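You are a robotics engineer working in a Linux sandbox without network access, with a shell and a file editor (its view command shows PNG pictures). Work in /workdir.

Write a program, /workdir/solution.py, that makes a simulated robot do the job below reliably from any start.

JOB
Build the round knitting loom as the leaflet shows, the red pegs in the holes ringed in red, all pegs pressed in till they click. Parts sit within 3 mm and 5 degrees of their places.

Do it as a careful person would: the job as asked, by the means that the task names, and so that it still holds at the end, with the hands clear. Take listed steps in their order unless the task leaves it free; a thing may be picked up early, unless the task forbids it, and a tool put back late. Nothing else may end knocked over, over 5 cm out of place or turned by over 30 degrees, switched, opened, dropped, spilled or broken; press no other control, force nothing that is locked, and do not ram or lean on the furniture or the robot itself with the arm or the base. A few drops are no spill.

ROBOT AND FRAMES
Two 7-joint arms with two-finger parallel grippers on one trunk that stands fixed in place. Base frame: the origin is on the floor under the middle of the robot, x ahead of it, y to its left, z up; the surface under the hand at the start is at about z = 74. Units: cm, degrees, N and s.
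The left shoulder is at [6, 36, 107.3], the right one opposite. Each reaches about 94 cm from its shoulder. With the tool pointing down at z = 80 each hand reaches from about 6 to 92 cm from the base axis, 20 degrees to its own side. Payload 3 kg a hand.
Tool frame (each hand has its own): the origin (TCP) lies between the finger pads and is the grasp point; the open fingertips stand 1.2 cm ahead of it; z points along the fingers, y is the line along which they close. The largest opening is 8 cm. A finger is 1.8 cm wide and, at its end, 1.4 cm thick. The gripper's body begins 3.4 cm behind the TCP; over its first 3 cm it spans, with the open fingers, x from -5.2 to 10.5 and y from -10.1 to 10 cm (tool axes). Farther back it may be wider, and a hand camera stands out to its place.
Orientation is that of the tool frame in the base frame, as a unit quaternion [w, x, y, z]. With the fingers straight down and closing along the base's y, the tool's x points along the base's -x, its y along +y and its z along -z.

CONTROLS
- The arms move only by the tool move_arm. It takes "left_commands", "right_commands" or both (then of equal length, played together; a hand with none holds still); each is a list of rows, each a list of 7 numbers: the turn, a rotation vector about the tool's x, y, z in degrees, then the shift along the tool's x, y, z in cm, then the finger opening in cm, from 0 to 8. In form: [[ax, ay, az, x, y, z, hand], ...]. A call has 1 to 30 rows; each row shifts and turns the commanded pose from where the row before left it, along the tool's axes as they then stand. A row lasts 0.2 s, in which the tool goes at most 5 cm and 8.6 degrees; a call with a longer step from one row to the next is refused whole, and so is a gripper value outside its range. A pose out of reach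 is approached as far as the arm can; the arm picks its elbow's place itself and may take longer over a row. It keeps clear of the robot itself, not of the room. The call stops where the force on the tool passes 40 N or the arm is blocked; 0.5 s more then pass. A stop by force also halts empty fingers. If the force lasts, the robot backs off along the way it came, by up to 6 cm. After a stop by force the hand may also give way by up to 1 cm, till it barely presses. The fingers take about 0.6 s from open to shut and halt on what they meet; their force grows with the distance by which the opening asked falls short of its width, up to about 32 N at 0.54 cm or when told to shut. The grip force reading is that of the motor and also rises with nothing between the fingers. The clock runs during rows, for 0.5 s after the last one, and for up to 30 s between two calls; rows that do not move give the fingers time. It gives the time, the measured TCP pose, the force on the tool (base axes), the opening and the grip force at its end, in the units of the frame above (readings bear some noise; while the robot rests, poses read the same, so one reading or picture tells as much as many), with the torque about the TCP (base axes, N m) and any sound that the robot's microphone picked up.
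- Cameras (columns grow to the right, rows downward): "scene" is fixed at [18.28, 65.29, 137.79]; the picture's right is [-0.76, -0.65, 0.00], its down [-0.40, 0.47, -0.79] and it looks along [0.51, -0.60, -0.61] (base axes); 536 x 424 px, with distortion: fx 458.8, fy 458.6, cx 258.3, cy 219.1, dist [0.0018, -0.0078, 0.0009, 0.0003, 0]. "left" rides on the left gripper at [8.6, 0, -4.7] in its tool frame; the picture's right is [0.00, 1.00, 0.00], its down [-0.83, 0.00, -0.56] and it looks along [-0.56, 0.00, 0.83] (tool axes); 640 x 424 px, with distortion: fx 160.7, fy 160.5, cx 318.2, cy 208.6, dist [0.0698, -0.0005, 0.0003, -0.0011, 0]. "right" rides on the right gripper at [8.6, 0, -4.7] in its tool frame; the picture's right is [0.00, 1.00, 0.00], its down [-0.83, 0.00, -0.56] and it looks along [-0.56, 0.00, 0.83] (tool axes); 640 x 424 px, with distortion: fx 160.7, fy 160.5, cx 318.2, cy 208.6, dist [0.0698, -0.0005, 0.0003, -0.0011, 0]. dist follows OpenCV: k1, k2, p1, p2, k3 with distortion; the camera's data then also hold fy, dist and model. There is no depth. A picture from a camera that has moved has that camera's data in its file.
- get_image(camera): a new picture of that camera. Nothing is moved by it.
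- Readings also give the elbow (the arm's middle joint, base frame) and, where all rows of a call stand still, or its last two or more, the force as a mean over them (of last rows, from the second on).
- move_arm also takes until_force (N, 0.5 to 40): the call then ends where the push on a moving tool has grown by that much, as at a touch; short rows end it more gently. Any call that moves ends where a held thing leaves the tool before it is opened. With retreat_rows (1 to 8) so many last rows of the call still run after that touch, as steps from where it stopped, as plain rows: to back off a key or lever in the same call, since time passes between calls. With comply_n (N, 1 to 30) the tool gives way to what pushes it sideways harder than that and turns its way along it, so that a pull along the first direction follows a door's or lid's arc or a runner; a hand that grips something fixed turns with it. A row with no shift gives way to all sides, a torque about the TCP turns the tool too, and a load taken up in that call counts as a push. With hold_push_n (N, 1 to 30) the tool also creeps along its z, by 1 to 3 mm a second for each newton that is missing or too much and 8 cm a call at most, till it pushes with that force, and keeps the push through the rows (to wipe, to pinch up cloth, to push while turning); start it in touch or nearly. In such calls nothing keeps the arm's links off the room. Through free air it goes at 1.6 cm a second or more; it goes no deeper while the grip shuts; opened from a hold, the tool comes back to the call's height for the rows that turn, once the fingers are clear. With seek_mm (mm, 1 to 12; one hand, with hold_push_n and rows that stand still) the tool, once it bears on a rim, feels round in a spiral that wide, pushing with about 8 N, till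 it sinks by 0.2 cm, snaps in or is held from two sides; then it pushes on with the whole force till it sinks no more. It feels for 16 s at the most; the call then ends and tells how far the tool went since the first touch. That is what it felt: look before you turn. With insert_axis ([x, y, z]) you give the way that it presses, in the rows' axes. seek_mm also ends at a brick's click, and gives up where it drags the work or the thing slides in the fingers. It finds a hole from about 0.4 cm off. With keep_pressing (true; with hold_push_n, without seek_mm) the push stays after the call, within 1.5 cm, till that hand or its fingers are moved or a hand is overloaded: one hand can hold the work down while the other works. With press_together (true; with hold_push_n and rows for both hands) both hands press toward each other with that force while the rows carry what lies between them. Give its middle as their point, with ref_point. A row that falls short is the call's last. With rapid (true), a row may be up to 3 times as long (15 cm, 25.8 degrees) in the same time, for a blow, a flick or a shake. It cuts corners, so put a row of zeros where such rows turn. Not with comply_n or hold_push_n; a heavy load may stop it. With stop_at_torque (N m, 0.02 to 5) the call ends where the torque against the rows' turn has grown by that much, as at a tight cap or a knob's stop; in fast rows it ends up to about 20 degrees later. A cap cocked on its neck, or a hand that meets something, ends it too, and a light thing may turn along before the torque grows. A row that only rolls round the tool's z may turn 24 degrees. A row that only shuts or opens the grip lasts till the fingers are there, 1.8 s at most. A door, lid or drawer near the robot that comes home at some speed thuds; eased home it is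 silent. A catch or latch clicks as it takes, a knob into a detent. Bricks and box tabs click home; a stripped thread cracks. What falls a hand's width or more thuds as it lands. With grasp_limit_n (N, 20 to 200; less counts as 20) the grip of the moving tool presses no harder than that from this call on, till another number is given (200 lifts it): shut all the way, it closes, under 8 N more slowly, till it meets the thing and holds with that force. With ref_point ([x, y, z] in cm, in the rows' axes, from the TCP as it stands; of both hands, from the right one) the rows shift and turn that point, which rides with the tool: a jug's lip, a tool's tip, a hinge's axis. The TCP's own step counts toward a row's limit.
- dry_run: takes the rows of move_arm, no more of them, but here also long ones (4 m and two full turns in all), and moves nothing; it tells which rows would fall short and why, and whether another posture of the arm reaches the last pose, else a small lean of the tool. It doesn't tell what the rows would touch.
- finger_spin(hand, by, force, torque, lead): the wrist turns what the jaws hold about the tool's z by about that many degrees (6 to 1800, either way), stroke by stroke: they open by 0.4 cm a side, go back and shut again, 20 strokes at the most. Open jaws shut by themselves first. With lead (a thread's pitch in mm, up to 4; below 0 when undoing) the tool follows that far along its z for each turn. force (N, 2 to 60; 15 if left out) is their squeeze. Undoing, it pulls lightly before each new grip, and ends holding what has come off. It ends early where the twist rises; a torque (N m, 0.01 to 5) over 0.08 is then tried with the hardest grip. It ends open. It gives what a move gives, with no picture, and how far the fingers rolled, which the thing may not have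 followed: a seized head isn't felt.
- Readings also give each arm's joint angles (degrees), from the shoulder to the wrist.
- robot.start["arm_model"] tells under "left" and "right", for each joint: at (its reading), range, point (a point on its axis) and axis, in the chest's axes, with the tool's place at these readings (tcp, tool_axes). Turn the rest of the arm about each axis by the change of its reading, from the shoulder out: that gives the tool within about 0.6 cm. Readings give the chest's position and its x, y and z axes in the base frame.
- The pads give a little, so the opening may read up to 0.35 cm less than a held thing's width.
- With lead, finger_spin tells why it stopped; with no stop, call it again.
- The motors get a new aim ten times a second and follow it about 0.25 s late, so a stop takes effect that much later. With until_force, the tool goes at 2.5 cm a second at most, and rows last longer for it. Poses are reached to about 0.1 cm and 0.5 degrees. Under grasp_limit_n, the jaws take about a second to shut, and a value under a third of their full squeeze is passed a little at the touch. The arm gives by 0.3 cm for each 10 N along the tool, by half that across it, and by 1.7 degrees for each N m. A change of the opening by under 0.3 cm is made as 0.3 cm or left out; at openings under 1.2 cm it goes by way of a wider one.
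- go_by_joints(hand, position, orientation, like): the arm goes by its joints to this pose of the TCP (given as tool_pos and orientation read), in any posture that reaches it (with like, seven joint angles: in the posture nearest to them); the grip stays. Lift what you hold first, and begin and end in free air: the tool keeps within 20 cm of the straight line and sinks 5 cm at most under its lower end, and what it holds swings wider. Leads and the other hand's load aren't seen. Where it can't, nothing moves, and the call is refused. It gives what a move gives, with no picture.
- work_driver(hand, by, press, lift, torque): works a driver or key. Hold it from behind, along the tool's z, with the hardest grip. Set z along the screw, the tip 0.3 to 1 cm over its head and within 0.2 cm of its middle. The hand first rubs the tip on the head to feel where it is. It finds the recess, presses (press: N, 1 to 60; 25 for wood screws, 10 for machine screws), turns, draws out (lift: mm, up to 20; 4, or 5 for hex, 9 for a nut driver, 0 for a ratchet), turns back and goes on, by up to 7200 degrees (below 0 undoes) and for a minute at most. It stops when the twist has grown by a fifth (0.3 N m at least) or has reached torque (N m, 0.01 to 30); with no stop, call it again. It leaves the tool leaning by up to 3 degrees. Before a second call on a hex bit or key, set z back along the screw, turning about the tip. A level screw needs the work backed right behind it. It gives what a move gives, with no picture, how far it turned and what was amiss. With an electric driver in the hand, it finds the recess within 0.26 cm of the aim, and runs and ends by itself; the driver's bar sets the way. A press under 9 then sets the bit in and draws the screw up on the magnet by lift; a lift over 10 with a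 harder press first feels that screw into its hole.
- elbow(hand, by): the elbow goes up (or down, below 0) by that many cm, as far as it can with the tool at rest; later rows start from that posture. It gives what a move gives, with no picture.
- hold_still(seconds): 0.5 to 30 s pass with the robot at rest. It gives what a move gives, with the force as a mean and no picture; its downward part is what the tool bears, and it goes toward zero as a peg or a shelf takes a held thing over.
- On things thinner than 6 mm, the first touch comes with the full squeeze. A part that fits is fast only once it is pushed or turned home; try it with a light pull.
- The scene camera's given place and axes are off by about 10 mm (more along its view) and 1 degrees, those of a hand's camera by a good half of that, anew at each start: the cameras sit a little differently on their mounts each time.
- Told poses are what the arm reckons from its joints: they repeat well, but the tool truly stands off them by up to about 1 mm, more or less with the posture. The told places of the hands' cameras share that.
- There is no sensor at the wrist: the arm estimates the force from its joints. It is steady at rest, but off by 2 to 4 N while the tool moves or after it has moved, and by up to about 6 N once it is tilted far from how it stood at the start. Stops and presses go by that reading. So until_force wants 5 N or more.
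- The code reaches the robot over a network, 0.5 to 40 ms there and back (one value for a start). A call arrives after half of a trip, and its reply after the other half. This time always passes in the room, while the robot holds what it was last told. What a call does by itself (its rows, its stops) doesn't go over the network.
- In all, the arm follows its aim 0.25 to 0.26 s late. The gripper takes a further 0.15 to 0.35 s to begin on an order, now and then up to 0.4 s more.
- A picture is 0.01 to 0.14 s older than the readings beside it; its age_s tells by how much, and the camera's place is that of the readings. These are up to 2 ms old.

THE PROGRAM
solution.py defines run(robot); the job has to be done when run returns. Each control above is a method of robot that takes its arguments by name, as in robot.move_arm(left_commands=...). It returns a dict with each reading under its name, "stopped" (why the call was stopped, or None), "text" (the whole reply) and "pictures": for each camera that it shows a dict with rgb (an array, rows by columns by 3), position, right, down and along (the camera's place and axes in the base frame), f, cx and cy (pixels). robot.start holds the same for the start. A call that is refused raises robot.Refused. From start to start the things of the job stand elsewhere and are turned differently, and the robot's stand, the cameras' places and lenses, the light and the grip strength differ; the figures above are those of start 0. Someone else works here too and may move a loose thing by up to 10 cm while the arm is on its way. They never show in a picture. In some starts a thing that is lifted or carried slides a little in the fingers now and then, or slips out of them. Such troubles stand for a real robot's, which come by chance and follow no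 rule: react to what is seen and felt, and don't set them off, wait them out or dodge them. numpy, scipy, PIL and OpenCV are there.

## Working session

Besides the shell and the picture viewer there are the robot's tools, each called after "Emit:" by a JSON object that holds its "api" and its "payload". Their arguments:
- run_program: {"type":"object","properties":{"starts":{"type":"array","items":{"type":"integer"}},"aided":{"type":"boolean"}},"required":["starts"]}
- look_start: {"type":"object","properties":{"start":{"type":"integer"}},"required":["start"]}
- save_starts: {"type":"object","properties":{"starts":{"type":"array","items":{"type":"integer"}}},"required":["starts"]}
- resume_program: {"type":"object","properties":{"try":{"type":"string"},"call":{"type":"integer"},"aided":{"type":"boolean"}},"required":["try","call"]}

Start 0 reads:
t: 0.0
left_tool_pos: [49.99, 17.3, 108.55]
left_orientation: [0.0, 0.0, 1.0, 0.0]
left_ft_force: [0.0, 0.0, 0.0]
left_torque: [0.0, 0.0, 0.0]
left_finger_gap: 8.0
left_grasp_force: 0.0
left_joint angles: [16.3, -12.6, 6.4, 130.4, 1.6, 62.1, 21.8]
left_elbow: [6.82, 34.8, 139.92]
right_tool_pos: [50.46, -30.95, 103.43]
right_orientation: [0.001, 0.0, 1.0, 0.001]
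right_ft_force: [0.0, 0.0, 0.0]
right_torque: [0.0, 0.0, 0.0]
right_finger_gap: 8.0
right_grasp_force: 0.0
right_joint angles: [1.6, -14.7, 4.7, 140.6, 1.6, 54.1, 5.2]
right_elbow: [5.89, -35.29, 140.0]
chest position: [0.01, -0.0, 107.3]
chest axes: [[1.0, 0.0004, 0.0], [-0.0004, 1.0, 0.0], [0.0, 0.0, 1.0]]
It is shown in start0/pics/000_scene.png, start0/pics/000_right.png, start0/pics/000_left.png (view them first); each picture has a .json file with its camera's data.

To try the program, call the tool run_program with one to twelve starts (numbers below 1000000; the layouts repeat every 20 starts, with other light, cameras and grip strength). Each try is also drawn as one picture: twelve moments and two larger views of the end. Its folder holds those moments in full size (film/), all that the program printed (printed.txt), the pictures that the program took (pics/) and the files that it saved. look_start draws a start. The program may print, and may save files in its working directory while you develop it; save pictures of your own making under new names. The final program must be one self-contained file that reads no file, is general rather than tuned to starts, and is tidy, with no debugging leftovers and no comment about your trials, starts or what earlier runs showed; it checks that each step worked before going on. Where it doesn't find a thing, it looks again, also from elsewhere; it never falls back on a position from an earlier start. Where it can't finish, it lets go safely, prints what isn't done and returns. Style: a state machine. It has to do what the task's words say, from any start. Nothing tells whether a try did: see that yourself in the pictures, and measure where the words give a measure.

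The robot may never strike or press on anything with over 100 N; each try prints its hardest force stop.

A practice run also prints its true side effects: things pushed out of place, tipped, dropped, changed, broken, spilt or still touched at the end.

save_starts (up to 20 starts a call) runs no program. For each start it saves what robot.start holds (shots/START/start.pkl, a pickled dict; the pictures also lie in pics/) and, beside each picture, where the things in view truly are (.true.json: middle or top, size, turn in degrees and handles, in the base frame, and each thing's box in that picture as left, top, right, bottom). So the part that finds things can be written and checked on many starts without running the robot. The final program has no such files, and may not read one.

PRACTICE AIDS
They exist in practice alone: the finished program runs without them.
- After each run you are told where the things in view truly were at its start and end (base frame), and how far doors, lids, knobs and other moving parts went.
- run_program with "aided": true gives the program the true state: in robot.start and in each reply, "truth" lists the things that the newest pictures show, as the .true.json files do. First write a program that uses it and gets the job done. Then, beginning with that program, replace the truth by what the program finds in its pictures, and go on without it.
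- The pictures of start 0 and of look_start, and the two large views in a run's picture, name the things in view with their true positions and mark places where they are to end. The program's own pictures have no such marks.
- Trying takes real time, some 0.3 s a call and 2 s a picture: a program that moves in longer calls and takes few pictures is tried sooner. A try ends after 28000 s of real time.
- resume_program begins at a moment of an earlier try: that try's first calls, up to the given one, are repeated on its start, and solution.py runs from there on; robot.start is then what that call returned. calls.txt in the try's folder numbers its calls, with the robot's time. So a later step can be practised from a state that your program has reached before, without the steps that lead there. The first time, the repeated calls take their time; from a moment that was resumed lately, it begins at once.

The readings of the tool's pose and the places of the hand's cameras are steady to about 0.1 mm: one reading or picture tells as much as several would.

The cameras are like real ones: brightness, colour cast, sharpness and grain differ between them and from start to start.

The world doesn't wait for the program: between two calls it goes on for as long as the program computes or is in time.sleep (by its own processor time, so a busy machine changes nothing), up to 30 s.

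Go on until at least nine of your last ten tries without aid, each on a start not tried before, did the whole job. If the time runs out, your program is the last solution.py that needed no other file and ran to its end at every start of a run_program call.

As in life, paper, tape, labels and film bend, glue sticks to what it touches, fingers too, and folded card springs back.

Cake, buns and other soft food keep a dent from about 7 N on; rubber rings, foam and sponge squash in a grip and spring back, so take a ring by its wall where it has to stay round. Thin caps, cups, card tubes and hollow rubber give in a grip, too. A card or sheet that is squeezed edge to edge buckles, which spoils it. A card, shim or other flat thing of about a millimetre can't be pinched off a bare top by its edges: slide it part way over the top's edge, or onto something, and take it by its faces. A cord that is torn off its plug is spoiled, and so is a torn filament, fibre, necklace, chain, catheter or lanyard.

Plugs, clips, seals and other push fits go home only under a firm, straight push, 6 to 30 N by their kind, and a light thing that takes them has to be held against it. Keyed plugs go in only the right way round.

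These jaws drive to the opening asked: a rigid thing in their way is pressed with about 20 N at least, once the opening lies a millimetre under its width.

```bash
cd /workdir; ls -laR . | head -50; cat start0/pics/*.json; nproc; free -g; python3 -c "import cv2, scipy, numpy; print(cv2.__version__, scipy.__version__, numpy.__version__)"
```

```text
.:
total 16
drwxr-xr-x  4 agent agent 4096 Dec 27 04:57 .
drwxr-xr-x 22 root  root  4096 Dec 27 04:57 ..
drwxr-xr-x  2 agent agent 4096 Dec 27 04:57 pics
drwxr-xr-x  3 agent agent 4096 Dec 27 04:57 start0

./pics:
total 8
drwxr-xr-x 2 agent agent 4096 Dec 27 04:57 .
drwxr-xr-x 4 agent agent 4096 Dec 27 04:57 ..

./start0:
total 12
drwxr-xr-x 3 agent agent 4096 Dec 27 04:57 .
drwxr-xr-x 4 agent agent 4096 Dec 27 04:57 ..
drwxr-xr-x 2 agent agent 4096 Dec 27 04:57 pics

./start0/pics:
total 1140
drwxr-xr-x 2 agent agent   4096 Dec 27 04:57 .
drwxr-xr-x 3 agent agent   4096 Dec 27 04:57 ..
-rw-r--r-- 1 agent agent    269 Jan  1  1970 000_left.json
-rw-r--r-- 1 agent agent 389583 Jan  1  1970 000_left.png
-rw-r--r-- 1 agent agent    274 Jan  1  1970 000_right.json
-rw-r--r-- 1 agent agent 392957 Jan  1  1970 000_right.png
-rw-r--r-- 1 agent agent    274 Jan  1  1970 000_scene.json
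-rw-r--r-- 1 agent agent 356610 Jan  1  1970 000_scene.png
{"position": [41.45, 17.34, 113.23], "right": [-0.001, 1.0, 0.0015], "down": [0.8269, -0.0, 0.5624], "along": [0.5624, 0.0018, -0.8269], "f": 160.7, "cx": 318.2, "cy": 208.6, "fy": 160.5, "dist": [0.0698, -0.0005, 0.0003, -0.0011, 0], "model": "radial", "age_s": 0.035}{"position": [41.89, -31.08, 108.08], "right": [-0.0009, 1.0, 0.0034], "down": [0.8262, -0.0012, 0.5635], "along": [0.5635, 0.0034, -0.8262], "f": 160.7, "cx": 318.2, "cy": 208.6, "fy": 160.5, "dist": [0.0698, -0.0005, 0.0003, -0.0011, 0], "model": "radial", "age_s": 0.034}{"position": [18.28, 65.29, 137.79], "right": [-0.7582, -0.652, 0.0], "down": [-0.4002, 0.4654, -0.7895], "along": [0.5147, -0.5986, -0.6137], "f": 458.8, "cx": 258.3, "cy": 219.1, "fy": 458.6, "dist": [0.0018, -0.0078, 0.0009, 0.0003, 0], "model": "radial", "age_s": 0.027}2
               total        used        free      shared  buff/cache   available
Mem:               3           0           3           0           0           3
Swap:              0           0           0
4.12.0 1.16.1 2.3.5
```

View /workdir/start0/pics/000_scene.png

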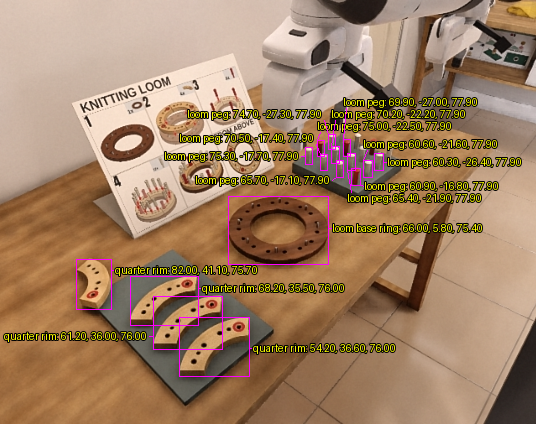

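View /workdir/start0/pics/000_right.png

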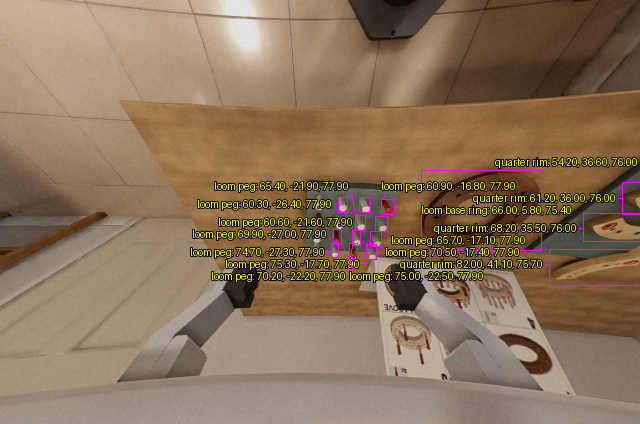

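View /workdir/start0/pics/000_left.png

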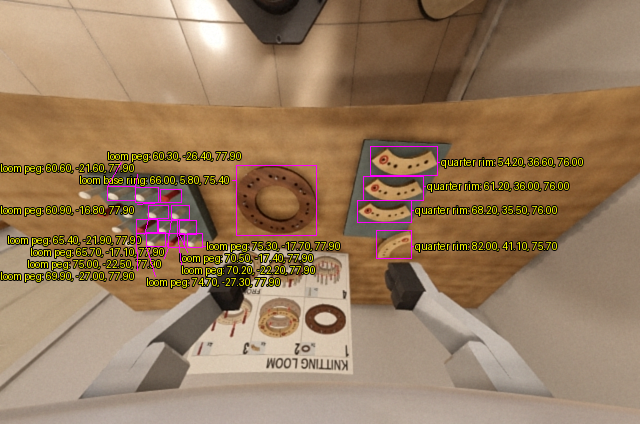

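Emit:
{"api": "save_starts", "payload": {"starts": [0,1,2,3,4,5,6,7,8,9,10,11,12,13,14,15,16,17,18,19]}}

```text
shots/0: start.pkl, pics/000_scene.true.json, pics/000_right.true.json, pics/000_left.true.json
shots/1: start.pkl, pics/000_scene.true.json, pics/000_right.true.json, pics/000_left.true.json
shots/2: start.pkl, pics/000_scene.true.json, pics/000_right.true.json, pics/000_left.true.json
shots/3: start.pkl, pics/000_scene.true.json, pics/000_right.true.json, pics/000_left.true.json
shots/4: start.pkl, pics/000_scene.true.json, pics/000_right.true.json, pics/000_left.true.json
shots/5: start.pkl, pics/000_scene.true.json, pics/000_right.true.json, pics/000_left.true.json
shots/6: start.pkl, pics/000_scene.true.json, pics/000_right.true.json, pics/000_left.true.json
shots/7: start.pkl, pics/000_scene.true.json, pics/000_right.true.json, pics/000_left.true.json
shots/8: start.pkl, pics/000_scene.true.json, pics/000_right.true.json, pics/000_left.true.json
shots/9: start.pkl, pics/000_scene.true.json, pics/000_right.true.json, pics/000_left.true.json
shots/10: start.pkl, pics/000_scene.true.json, pics/000_right.true.json, pics/000_left.true.json
shots/11: start.pkl, pics/000_scene.true.json, pics/000_right.true.json, pics/000_left.true.json
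shots/12: start.pkl, pics/000_scene.true.json, pics/000_right.true.json, pics/000_left.true.json
shots/13: start.pkl, pics/000_scene.true.json, pics/000_right.true.json, pics/000_left.true.json
shots/14: start.pkl, pics/000_scene.true.json, pics/000_right.true.json, pics/000_left.true.json
shots/15: start.pkl, pics/000_scene.true.json, pics/000_right.true.json, pics/000_left.true.json
shots/16: start.pkl, pics/000_scene.true.json, pics/000_right.true.json, pics/000_left.true.json
shots/17: start.pkl, pics/000_scene.true.json, pics/000_right.true.json, pics/000_left.true.json
shots/18: start.pkl, pics/000_scene.true.json, pics/000_right.true.json, pics/000_left.true.json
shots/19: start.pkl, pics/000_scene.true.json, pics/000_right.true.json, pics/000_left.true.json
```

```bash
cd /workdir; ls -R shots/0; cat shots/0/pics/000_scene.true.json; echo; python3 -c "
import pickle
d=pickle.load(open('shots/0/start.pkl','rb'))
for k,v in d.items():
    if k=='pictures':
        for c,p in v.items():
            print(c,{a:(b if a!='rgb' else b.shape) for a,b in p.items()})
    else: print(k,':',v)
"
```

```text
shots/0:
pics
start.pkl

shots/0/pics:
000_left.json
000_left.png
000_left.true.json
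000_right.json
000_right.png
000_right.true.json
000_scene.json
000_scene.png
000_scene.true.json
{"time_s": 0.0, "things": [{"name": "loom base ring", "centre": [66.0, 5.8, 75.4], "size": [21.6, 21.6, 2.9], "yaw": -121.0, "tilt": 0, "foot_top_z": [74.0, 76.9], "box": [228, 196, 328, 264]}, {"name": "quarter rim", "centre": [54.2, 36.6, 76.0], "size": [14.6, 5.7, 1.6], "yaw": -95.0, "tilt": 0, "foot_top_z": [75.2, 76.8], "box": [179, 317, 249, 376]}, {"name": "quarter rim", "centre": [61.2, 36.0, 76.0], "size": [14.6, 5.7, 1.6], "yaw": -95.0, "tilt": 0, "foot_top_z": [75.2, 76.8], "box": [153, 296, 222, 349]}, {"name": "quarter rim", "centre": [68.2, 35.5, 76.0], "size": [14.6, 5.7, 1.6], "yaw": -95.0, "tilt": 0, "foot_top_z": [75.2, 76.8], "box": [130, 276, 198, 325]}, {"name": "quarter rim", "centre": [82.0, 41.1, 75.7], "size": [14.6, 5.7, 1.6], "yaw": 153.0, "tilt": 8, "foot_top_z": [73.8, 77.5], "box": [76, 259, 111, 309]}, {"name": "loom peg", "centre": [60.9, -16.8, 77.9], "size": [1.6, 1.6, 6.5], "yaw": -93.0, "tilt": 0, "foot_top_z": [74.7, 81.2], "box": [351, 168, 360, 185]}, {"name": "loom peg", "centre": [65.7, -17.1, 77.9], "size": [1.6, 1.6, 6.5], "yaw": -93.0, "tilt": 0, "foot_top_z": [74.7, 81.2], "box": [336, 160, 343, 177]}, {"name": "loom peg", "centre": [70.5, -17.4, 77.9], "size": [1.6, 1.6, 6.5], "yaw": -93.0, "tilt": 0, "foot_top_z": [74.7, 81.2], "box": [320, 154, 327, 170]}, {"name": "loom peg", "centre": [75.3, -17.7, 77.9], "size": [1.6, 1.6, 6.5], "yaw": -93.0, "tilt": 0, "foot_top_z": [74.7, 81.2], "box": [305, 147, 312, 164]}, {"name": "loom peg", "centre": [75.0, -22.5, 77.9], "size": [1.6, 1.6, 6.5], "yaw": -93.0, "tilt": 0, "foot_top_z": [74.7, 81.2], "box": [317, 140, 324, 156]}, {"name": "loom peg", "centre": [60.6, -21.6, 77.9], "size":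 [1.6, 1.6, 6.5], "yaw": -93.0, "tilt": 0, "foot_top_z": [74.7, 81.2], "box": [363, 160, 372, 177]}, {"name": "loom peg", "centre": [65.4, -21.9, 77.9], "size": [1.6, 1.6, 6.5], "yaw": -93.0, "tilt": 0, "foot_top_z": [74.7, 81.2], "box": [347, 153, 355, 170]}, {"name": "loom peg", "centre": [70.2, -22.2, 77.9], "size": [1.6, 1.6, 6.5], "yaw": -93.0, "tilt": 0, "foot_top_z": [74.7, 81.2], "box": [331, 146, 339, 163]}, {"name": "loom peg", "centre": [69.9, -27.0, 77.9], "size": [1.6, 1.6, 6.5], "yaw": -93.0, "tilt": 0, "foot_top_z": [74.7, 81.2], "box": [343, 139, 350, 156]}, {"name": "loom peg", "centre": [74.7, -27.3, 77.9], "size": [1.6, 1.6, 6.5], "yaw": -93.0, "tilt": 0, "foot_top_z": [74.7, 81.2], "box": [328, 134, 335, 149]}, {"name": "loom peg", "centre": [60.3, -26.4, 77.9], "size": [1.6, 1.6, 6.5], "yaw": -93.0, "tilt": 0, "foot_top_z": [74.7, 81.2], "box": [374, 153, 383, 170]}]}
stopped : None
text : t: 0.0
left_tool_pos: [49.99, 17.3, 108.55]
left_orientation: [0.0, 0.0, 1.0, 0.0]
left_ft_force: [0.0, 0.0, 0.0]
left_torque: [0.0, 0.0, 0.0]
left_finger_gap: 8.0
left_grasp_force: 0.0
left_joint angles: [16.3, -12.6, 6.4, 130.4, 1.6, 62.1, 21.8]
left_elbow: [6.82, 34.8, 139.92]
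right_tool_pos: [50.46, -30.95, 103.43]
right_orientation: [0.001, 0.0, 1.0, 0.001]
right_ft_force: [0.0, 0.0, 0.0]
right_torque: [0.0, 0.0, 0.0]
right_finger_gap: 8.0
right_grasp_force: 0.0
right_joint angles: [1.6, -14.7, 4.7, 140.6, 1.6, 54.1, 5.2]
right_elbow: [5.89, -35.29, 140.0]
chest position: [0.01, -0.0, 107.3]
chest axes: [[1.0, 0.0004, 0.0], [-0.0004, 1.0, 0.0], [0.0, 0.0, 1.0]]
t : 0.0
left_tool_pos : [49.99, 17.3, 108.55]
left_orientation : [0.0, 0.0, 1.0, 0.0]
left_ft_force : [0.0, 0.0, 0.0]
left_torque : [0.0, 0.0, 0.0]
left_finger_gap : 8.0
left_grasp_force : 0.0
left_joint angles : [16.3, -12.6, 6.4, 130.4, 1.6, 62.1, 21.8]
left_elbow : [6.82, 34.8, 139.92]
right_tool_pos : [50.46, -30.95, 103.43]
right_orientation : [0.001, 0.0, 1.0, 0.001]
right_ft_force : [0.0, 0.0, 0.0]
right_torque : [0.0, 0.0, 0.0]
right_finger_gap : 8.0
right_grasp_force : 0.0
right_joint angles : [1.6, -14.7, 4.7, 140.6, 1.6, 54.1, 5.2]
right_elbow : [5.89, -35.29, 140.0]
chest position : [0.01, -0.0, 107.3]
chest axes : [[1.0, 0.0004, 0.0], [-0.0004, 1.0, 0.0], [0.0, 0.0, 1.0]]
scene {'position': array([ 18.28,  65.29, 137.79]), 'right': array([-0.7582, -0.652 ,  0.    ]), 'down': array([-0.4002,  0.4654, -0.7895]), 'along': array([ 0.5147, -0.5986, -0.6137]), 'f': 458.8, 'cx': 258.3, 'cy': 219.1, 'fy': 458.6, 'dist': array([ 0.0018, -0.0078,  0.0009,  0.0003,  0.    ]), 'model': 'radial', 'age_s': 0.027, 'rgb': (424, 536, 3)}
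right {'position': array([ 41.89, -31.08, 108.08]), 'right': array([-9.0e-04,  1.0e+00,  3.4e-03]), 'down': array([ 0.8262, -0.0012,  0.5635]), 'along': array([ 0.5635,  0.0034, -0.8262]), 'f': 160.7, 'cx': 318.2, 'cy': 208.6, 'fy': 160.5, 'dist': array([ 0.0698, -0.0005,  0.0003, -0.0011,  0.    ]), 'model': 'radial', 'age_s': 0.034, 'rgb': (424, 640, 3)}
left {'position': array([ 41.45,  17.34, 113.23]), 'right': array([-0.001 ,  1.    ,  0.0015]), 'down': array([ 0.8269, -0.    ,  0.5624]), 'along': array([ 0.5624,  0.0018, -0.8269]), 'f': 160.7, 'cx': 318.2, 'cy': 208.6, 'fy': 160.5, 'dist': array([ 0.0698, -0.0005,  0.0003, -0.0011,  0.    ]), 'model': 'radial', 'age_s': 0.035, 'rgb': (424, 640, 3)}
arm_model : {'left': {'at': [16.27, -12.57, 6.42, 130.38, 1.58, 62.13, 21.83], 'range': [[-164.0, 164.0], [-99.0, 99.0], [-164.0, 164.0], [6.0, 174.0], [-164.0, 164.0], [-33.0, 179.0], [-209.0, 119.0]], 'point': [[6.0, 36.0, 0.0], [6.0, 36.0, 0.0], [-0.6, 37.93, 30.84], [6.82, 34.8, 32.63], [41.83, 20.55, 21.96], [41.83, 20.55, 21.96], [50.0, 17.28, 11.26]], 'axis': [[0.0, 0.0, -1.0], [0.2802, 0.9599, 0.0], [0.2089, -0.061, -0.976], [0.3832, 0.9233, 0.0243], [-0.8207, 0.3283, 0.4676], [0.3714, 0.9285, -0.0001], [0.0002, 0.0, 1.0]], 'slides': [False, False, False, False, False, False, False], 'tcp': [50.0, 17.28, 1.26], 'tool_axes': [[-1.0, -0.0004, 0.0002], [-0.0004, 1.0, 0.0], [-0.0002, 0.0, -1.0]]}, 'right': {'at': [1.64, -14.75, 4.67, 140.57, 1.58, 54.06, 5.22], 'range': [[-164.0, 164.0], [-99.0, 99.0], [-164.0, 164.0], [6.0, 174.0], [-164.0, 164.0], [-33.0, 179.0], [-209.0, 119.0]], 'point': [[6.0, -36.0, 0.0], [6.0, -36.0, 0.0], [-2.04, -36.23, 30.56], [5.89, -35.33, 32.65], [41.67, -31.8, 16.84], [41.67, -31.8, 16.84], [50.44, -30.98, 6.15]], 'axis': [[0.0, 0.0, 1.0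], [-0.0285, 0.9996, 0.0], [-0.2545, -0.0073, 0.9671], [-0.1071, 0.994, -0.0207], [0.807, 0.0748, -0.5858], [-0.0911, 0.9958, 0.0016], [0.0012, 0.0017, -1.0]], 'slides': [False, False, False, False, False, False, False], 'tcp': [50.46, -30.97, -3.85], 'tool_axes': [[-1.0, -0.0002, -0.0012], [-0.0002, 1.0, 0.0017], [0.0012, 0.0017, -1.0]]}}
```

```bash
cd /workdir; mkdir -p tmp; cat > tmp/mont.py <<'E'
import pickle, numpy as np, cv2
def load(s): return pickle.load(open(f'shots/{s}/start.pkl','rb'))
ims=[load(s)['scene']['rgb'] for s in range(20)]
for k in range(0,20,6):
    sub=ims[k:k+6]
    while len(sub)<6: sub.append(np.zeros_like(ims[0]))
    m=np.vstack([np.hstack(sub[:3]),np.hstack(sub[3:])])
    cv2.imwrite(f'tmp/m{k}.png',m[:,:,::-1])
im=ims[0]
cv2.imwrite('tmp/leaf0.png',cv2.resize(im[40:250,60:300,::-1],None,fx=5,fy=5,interpolation=cv2.INTER_CUBIC))
cv2.imwrite('tmp/s0.png',cv2.resize(im[:,:,::-1],None,fx=2.5,fy=2.5,interpolation=cv2.INTER_CUBIC))
E
python3 tmp/mont.py
```

```text
Traceback (most recent call last):
  File "/workdir/tmp/mont.py", line 3, in <module>
    ims=[load(s)['scene']['rgb'] for s in range(20)]
         ~~~~~~~^^^^^^^^^
KeyError: 'scene'
```

View /workdir/tmp/leaf0.png

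```text
The path /workdir/tmp/leaf0.png does not exist. Please provide a valid path.
```

View /workdir/tmp/s0.png

```text
The path /workdir/tmp/s0.png does not exist. Please provide a valid path.
```

View /workdir/tmp/m0.png

```text
The path /workdir/tmp/m0.png does not exist. Please provide a valid path.
```

```bash
cd /workdir; sed -i "s/load(s)\['scene'\]/load(s)['pictures']['scene']/" tmp/mont.py; python3 tmp/mont.py
```

```text
(no output)
```

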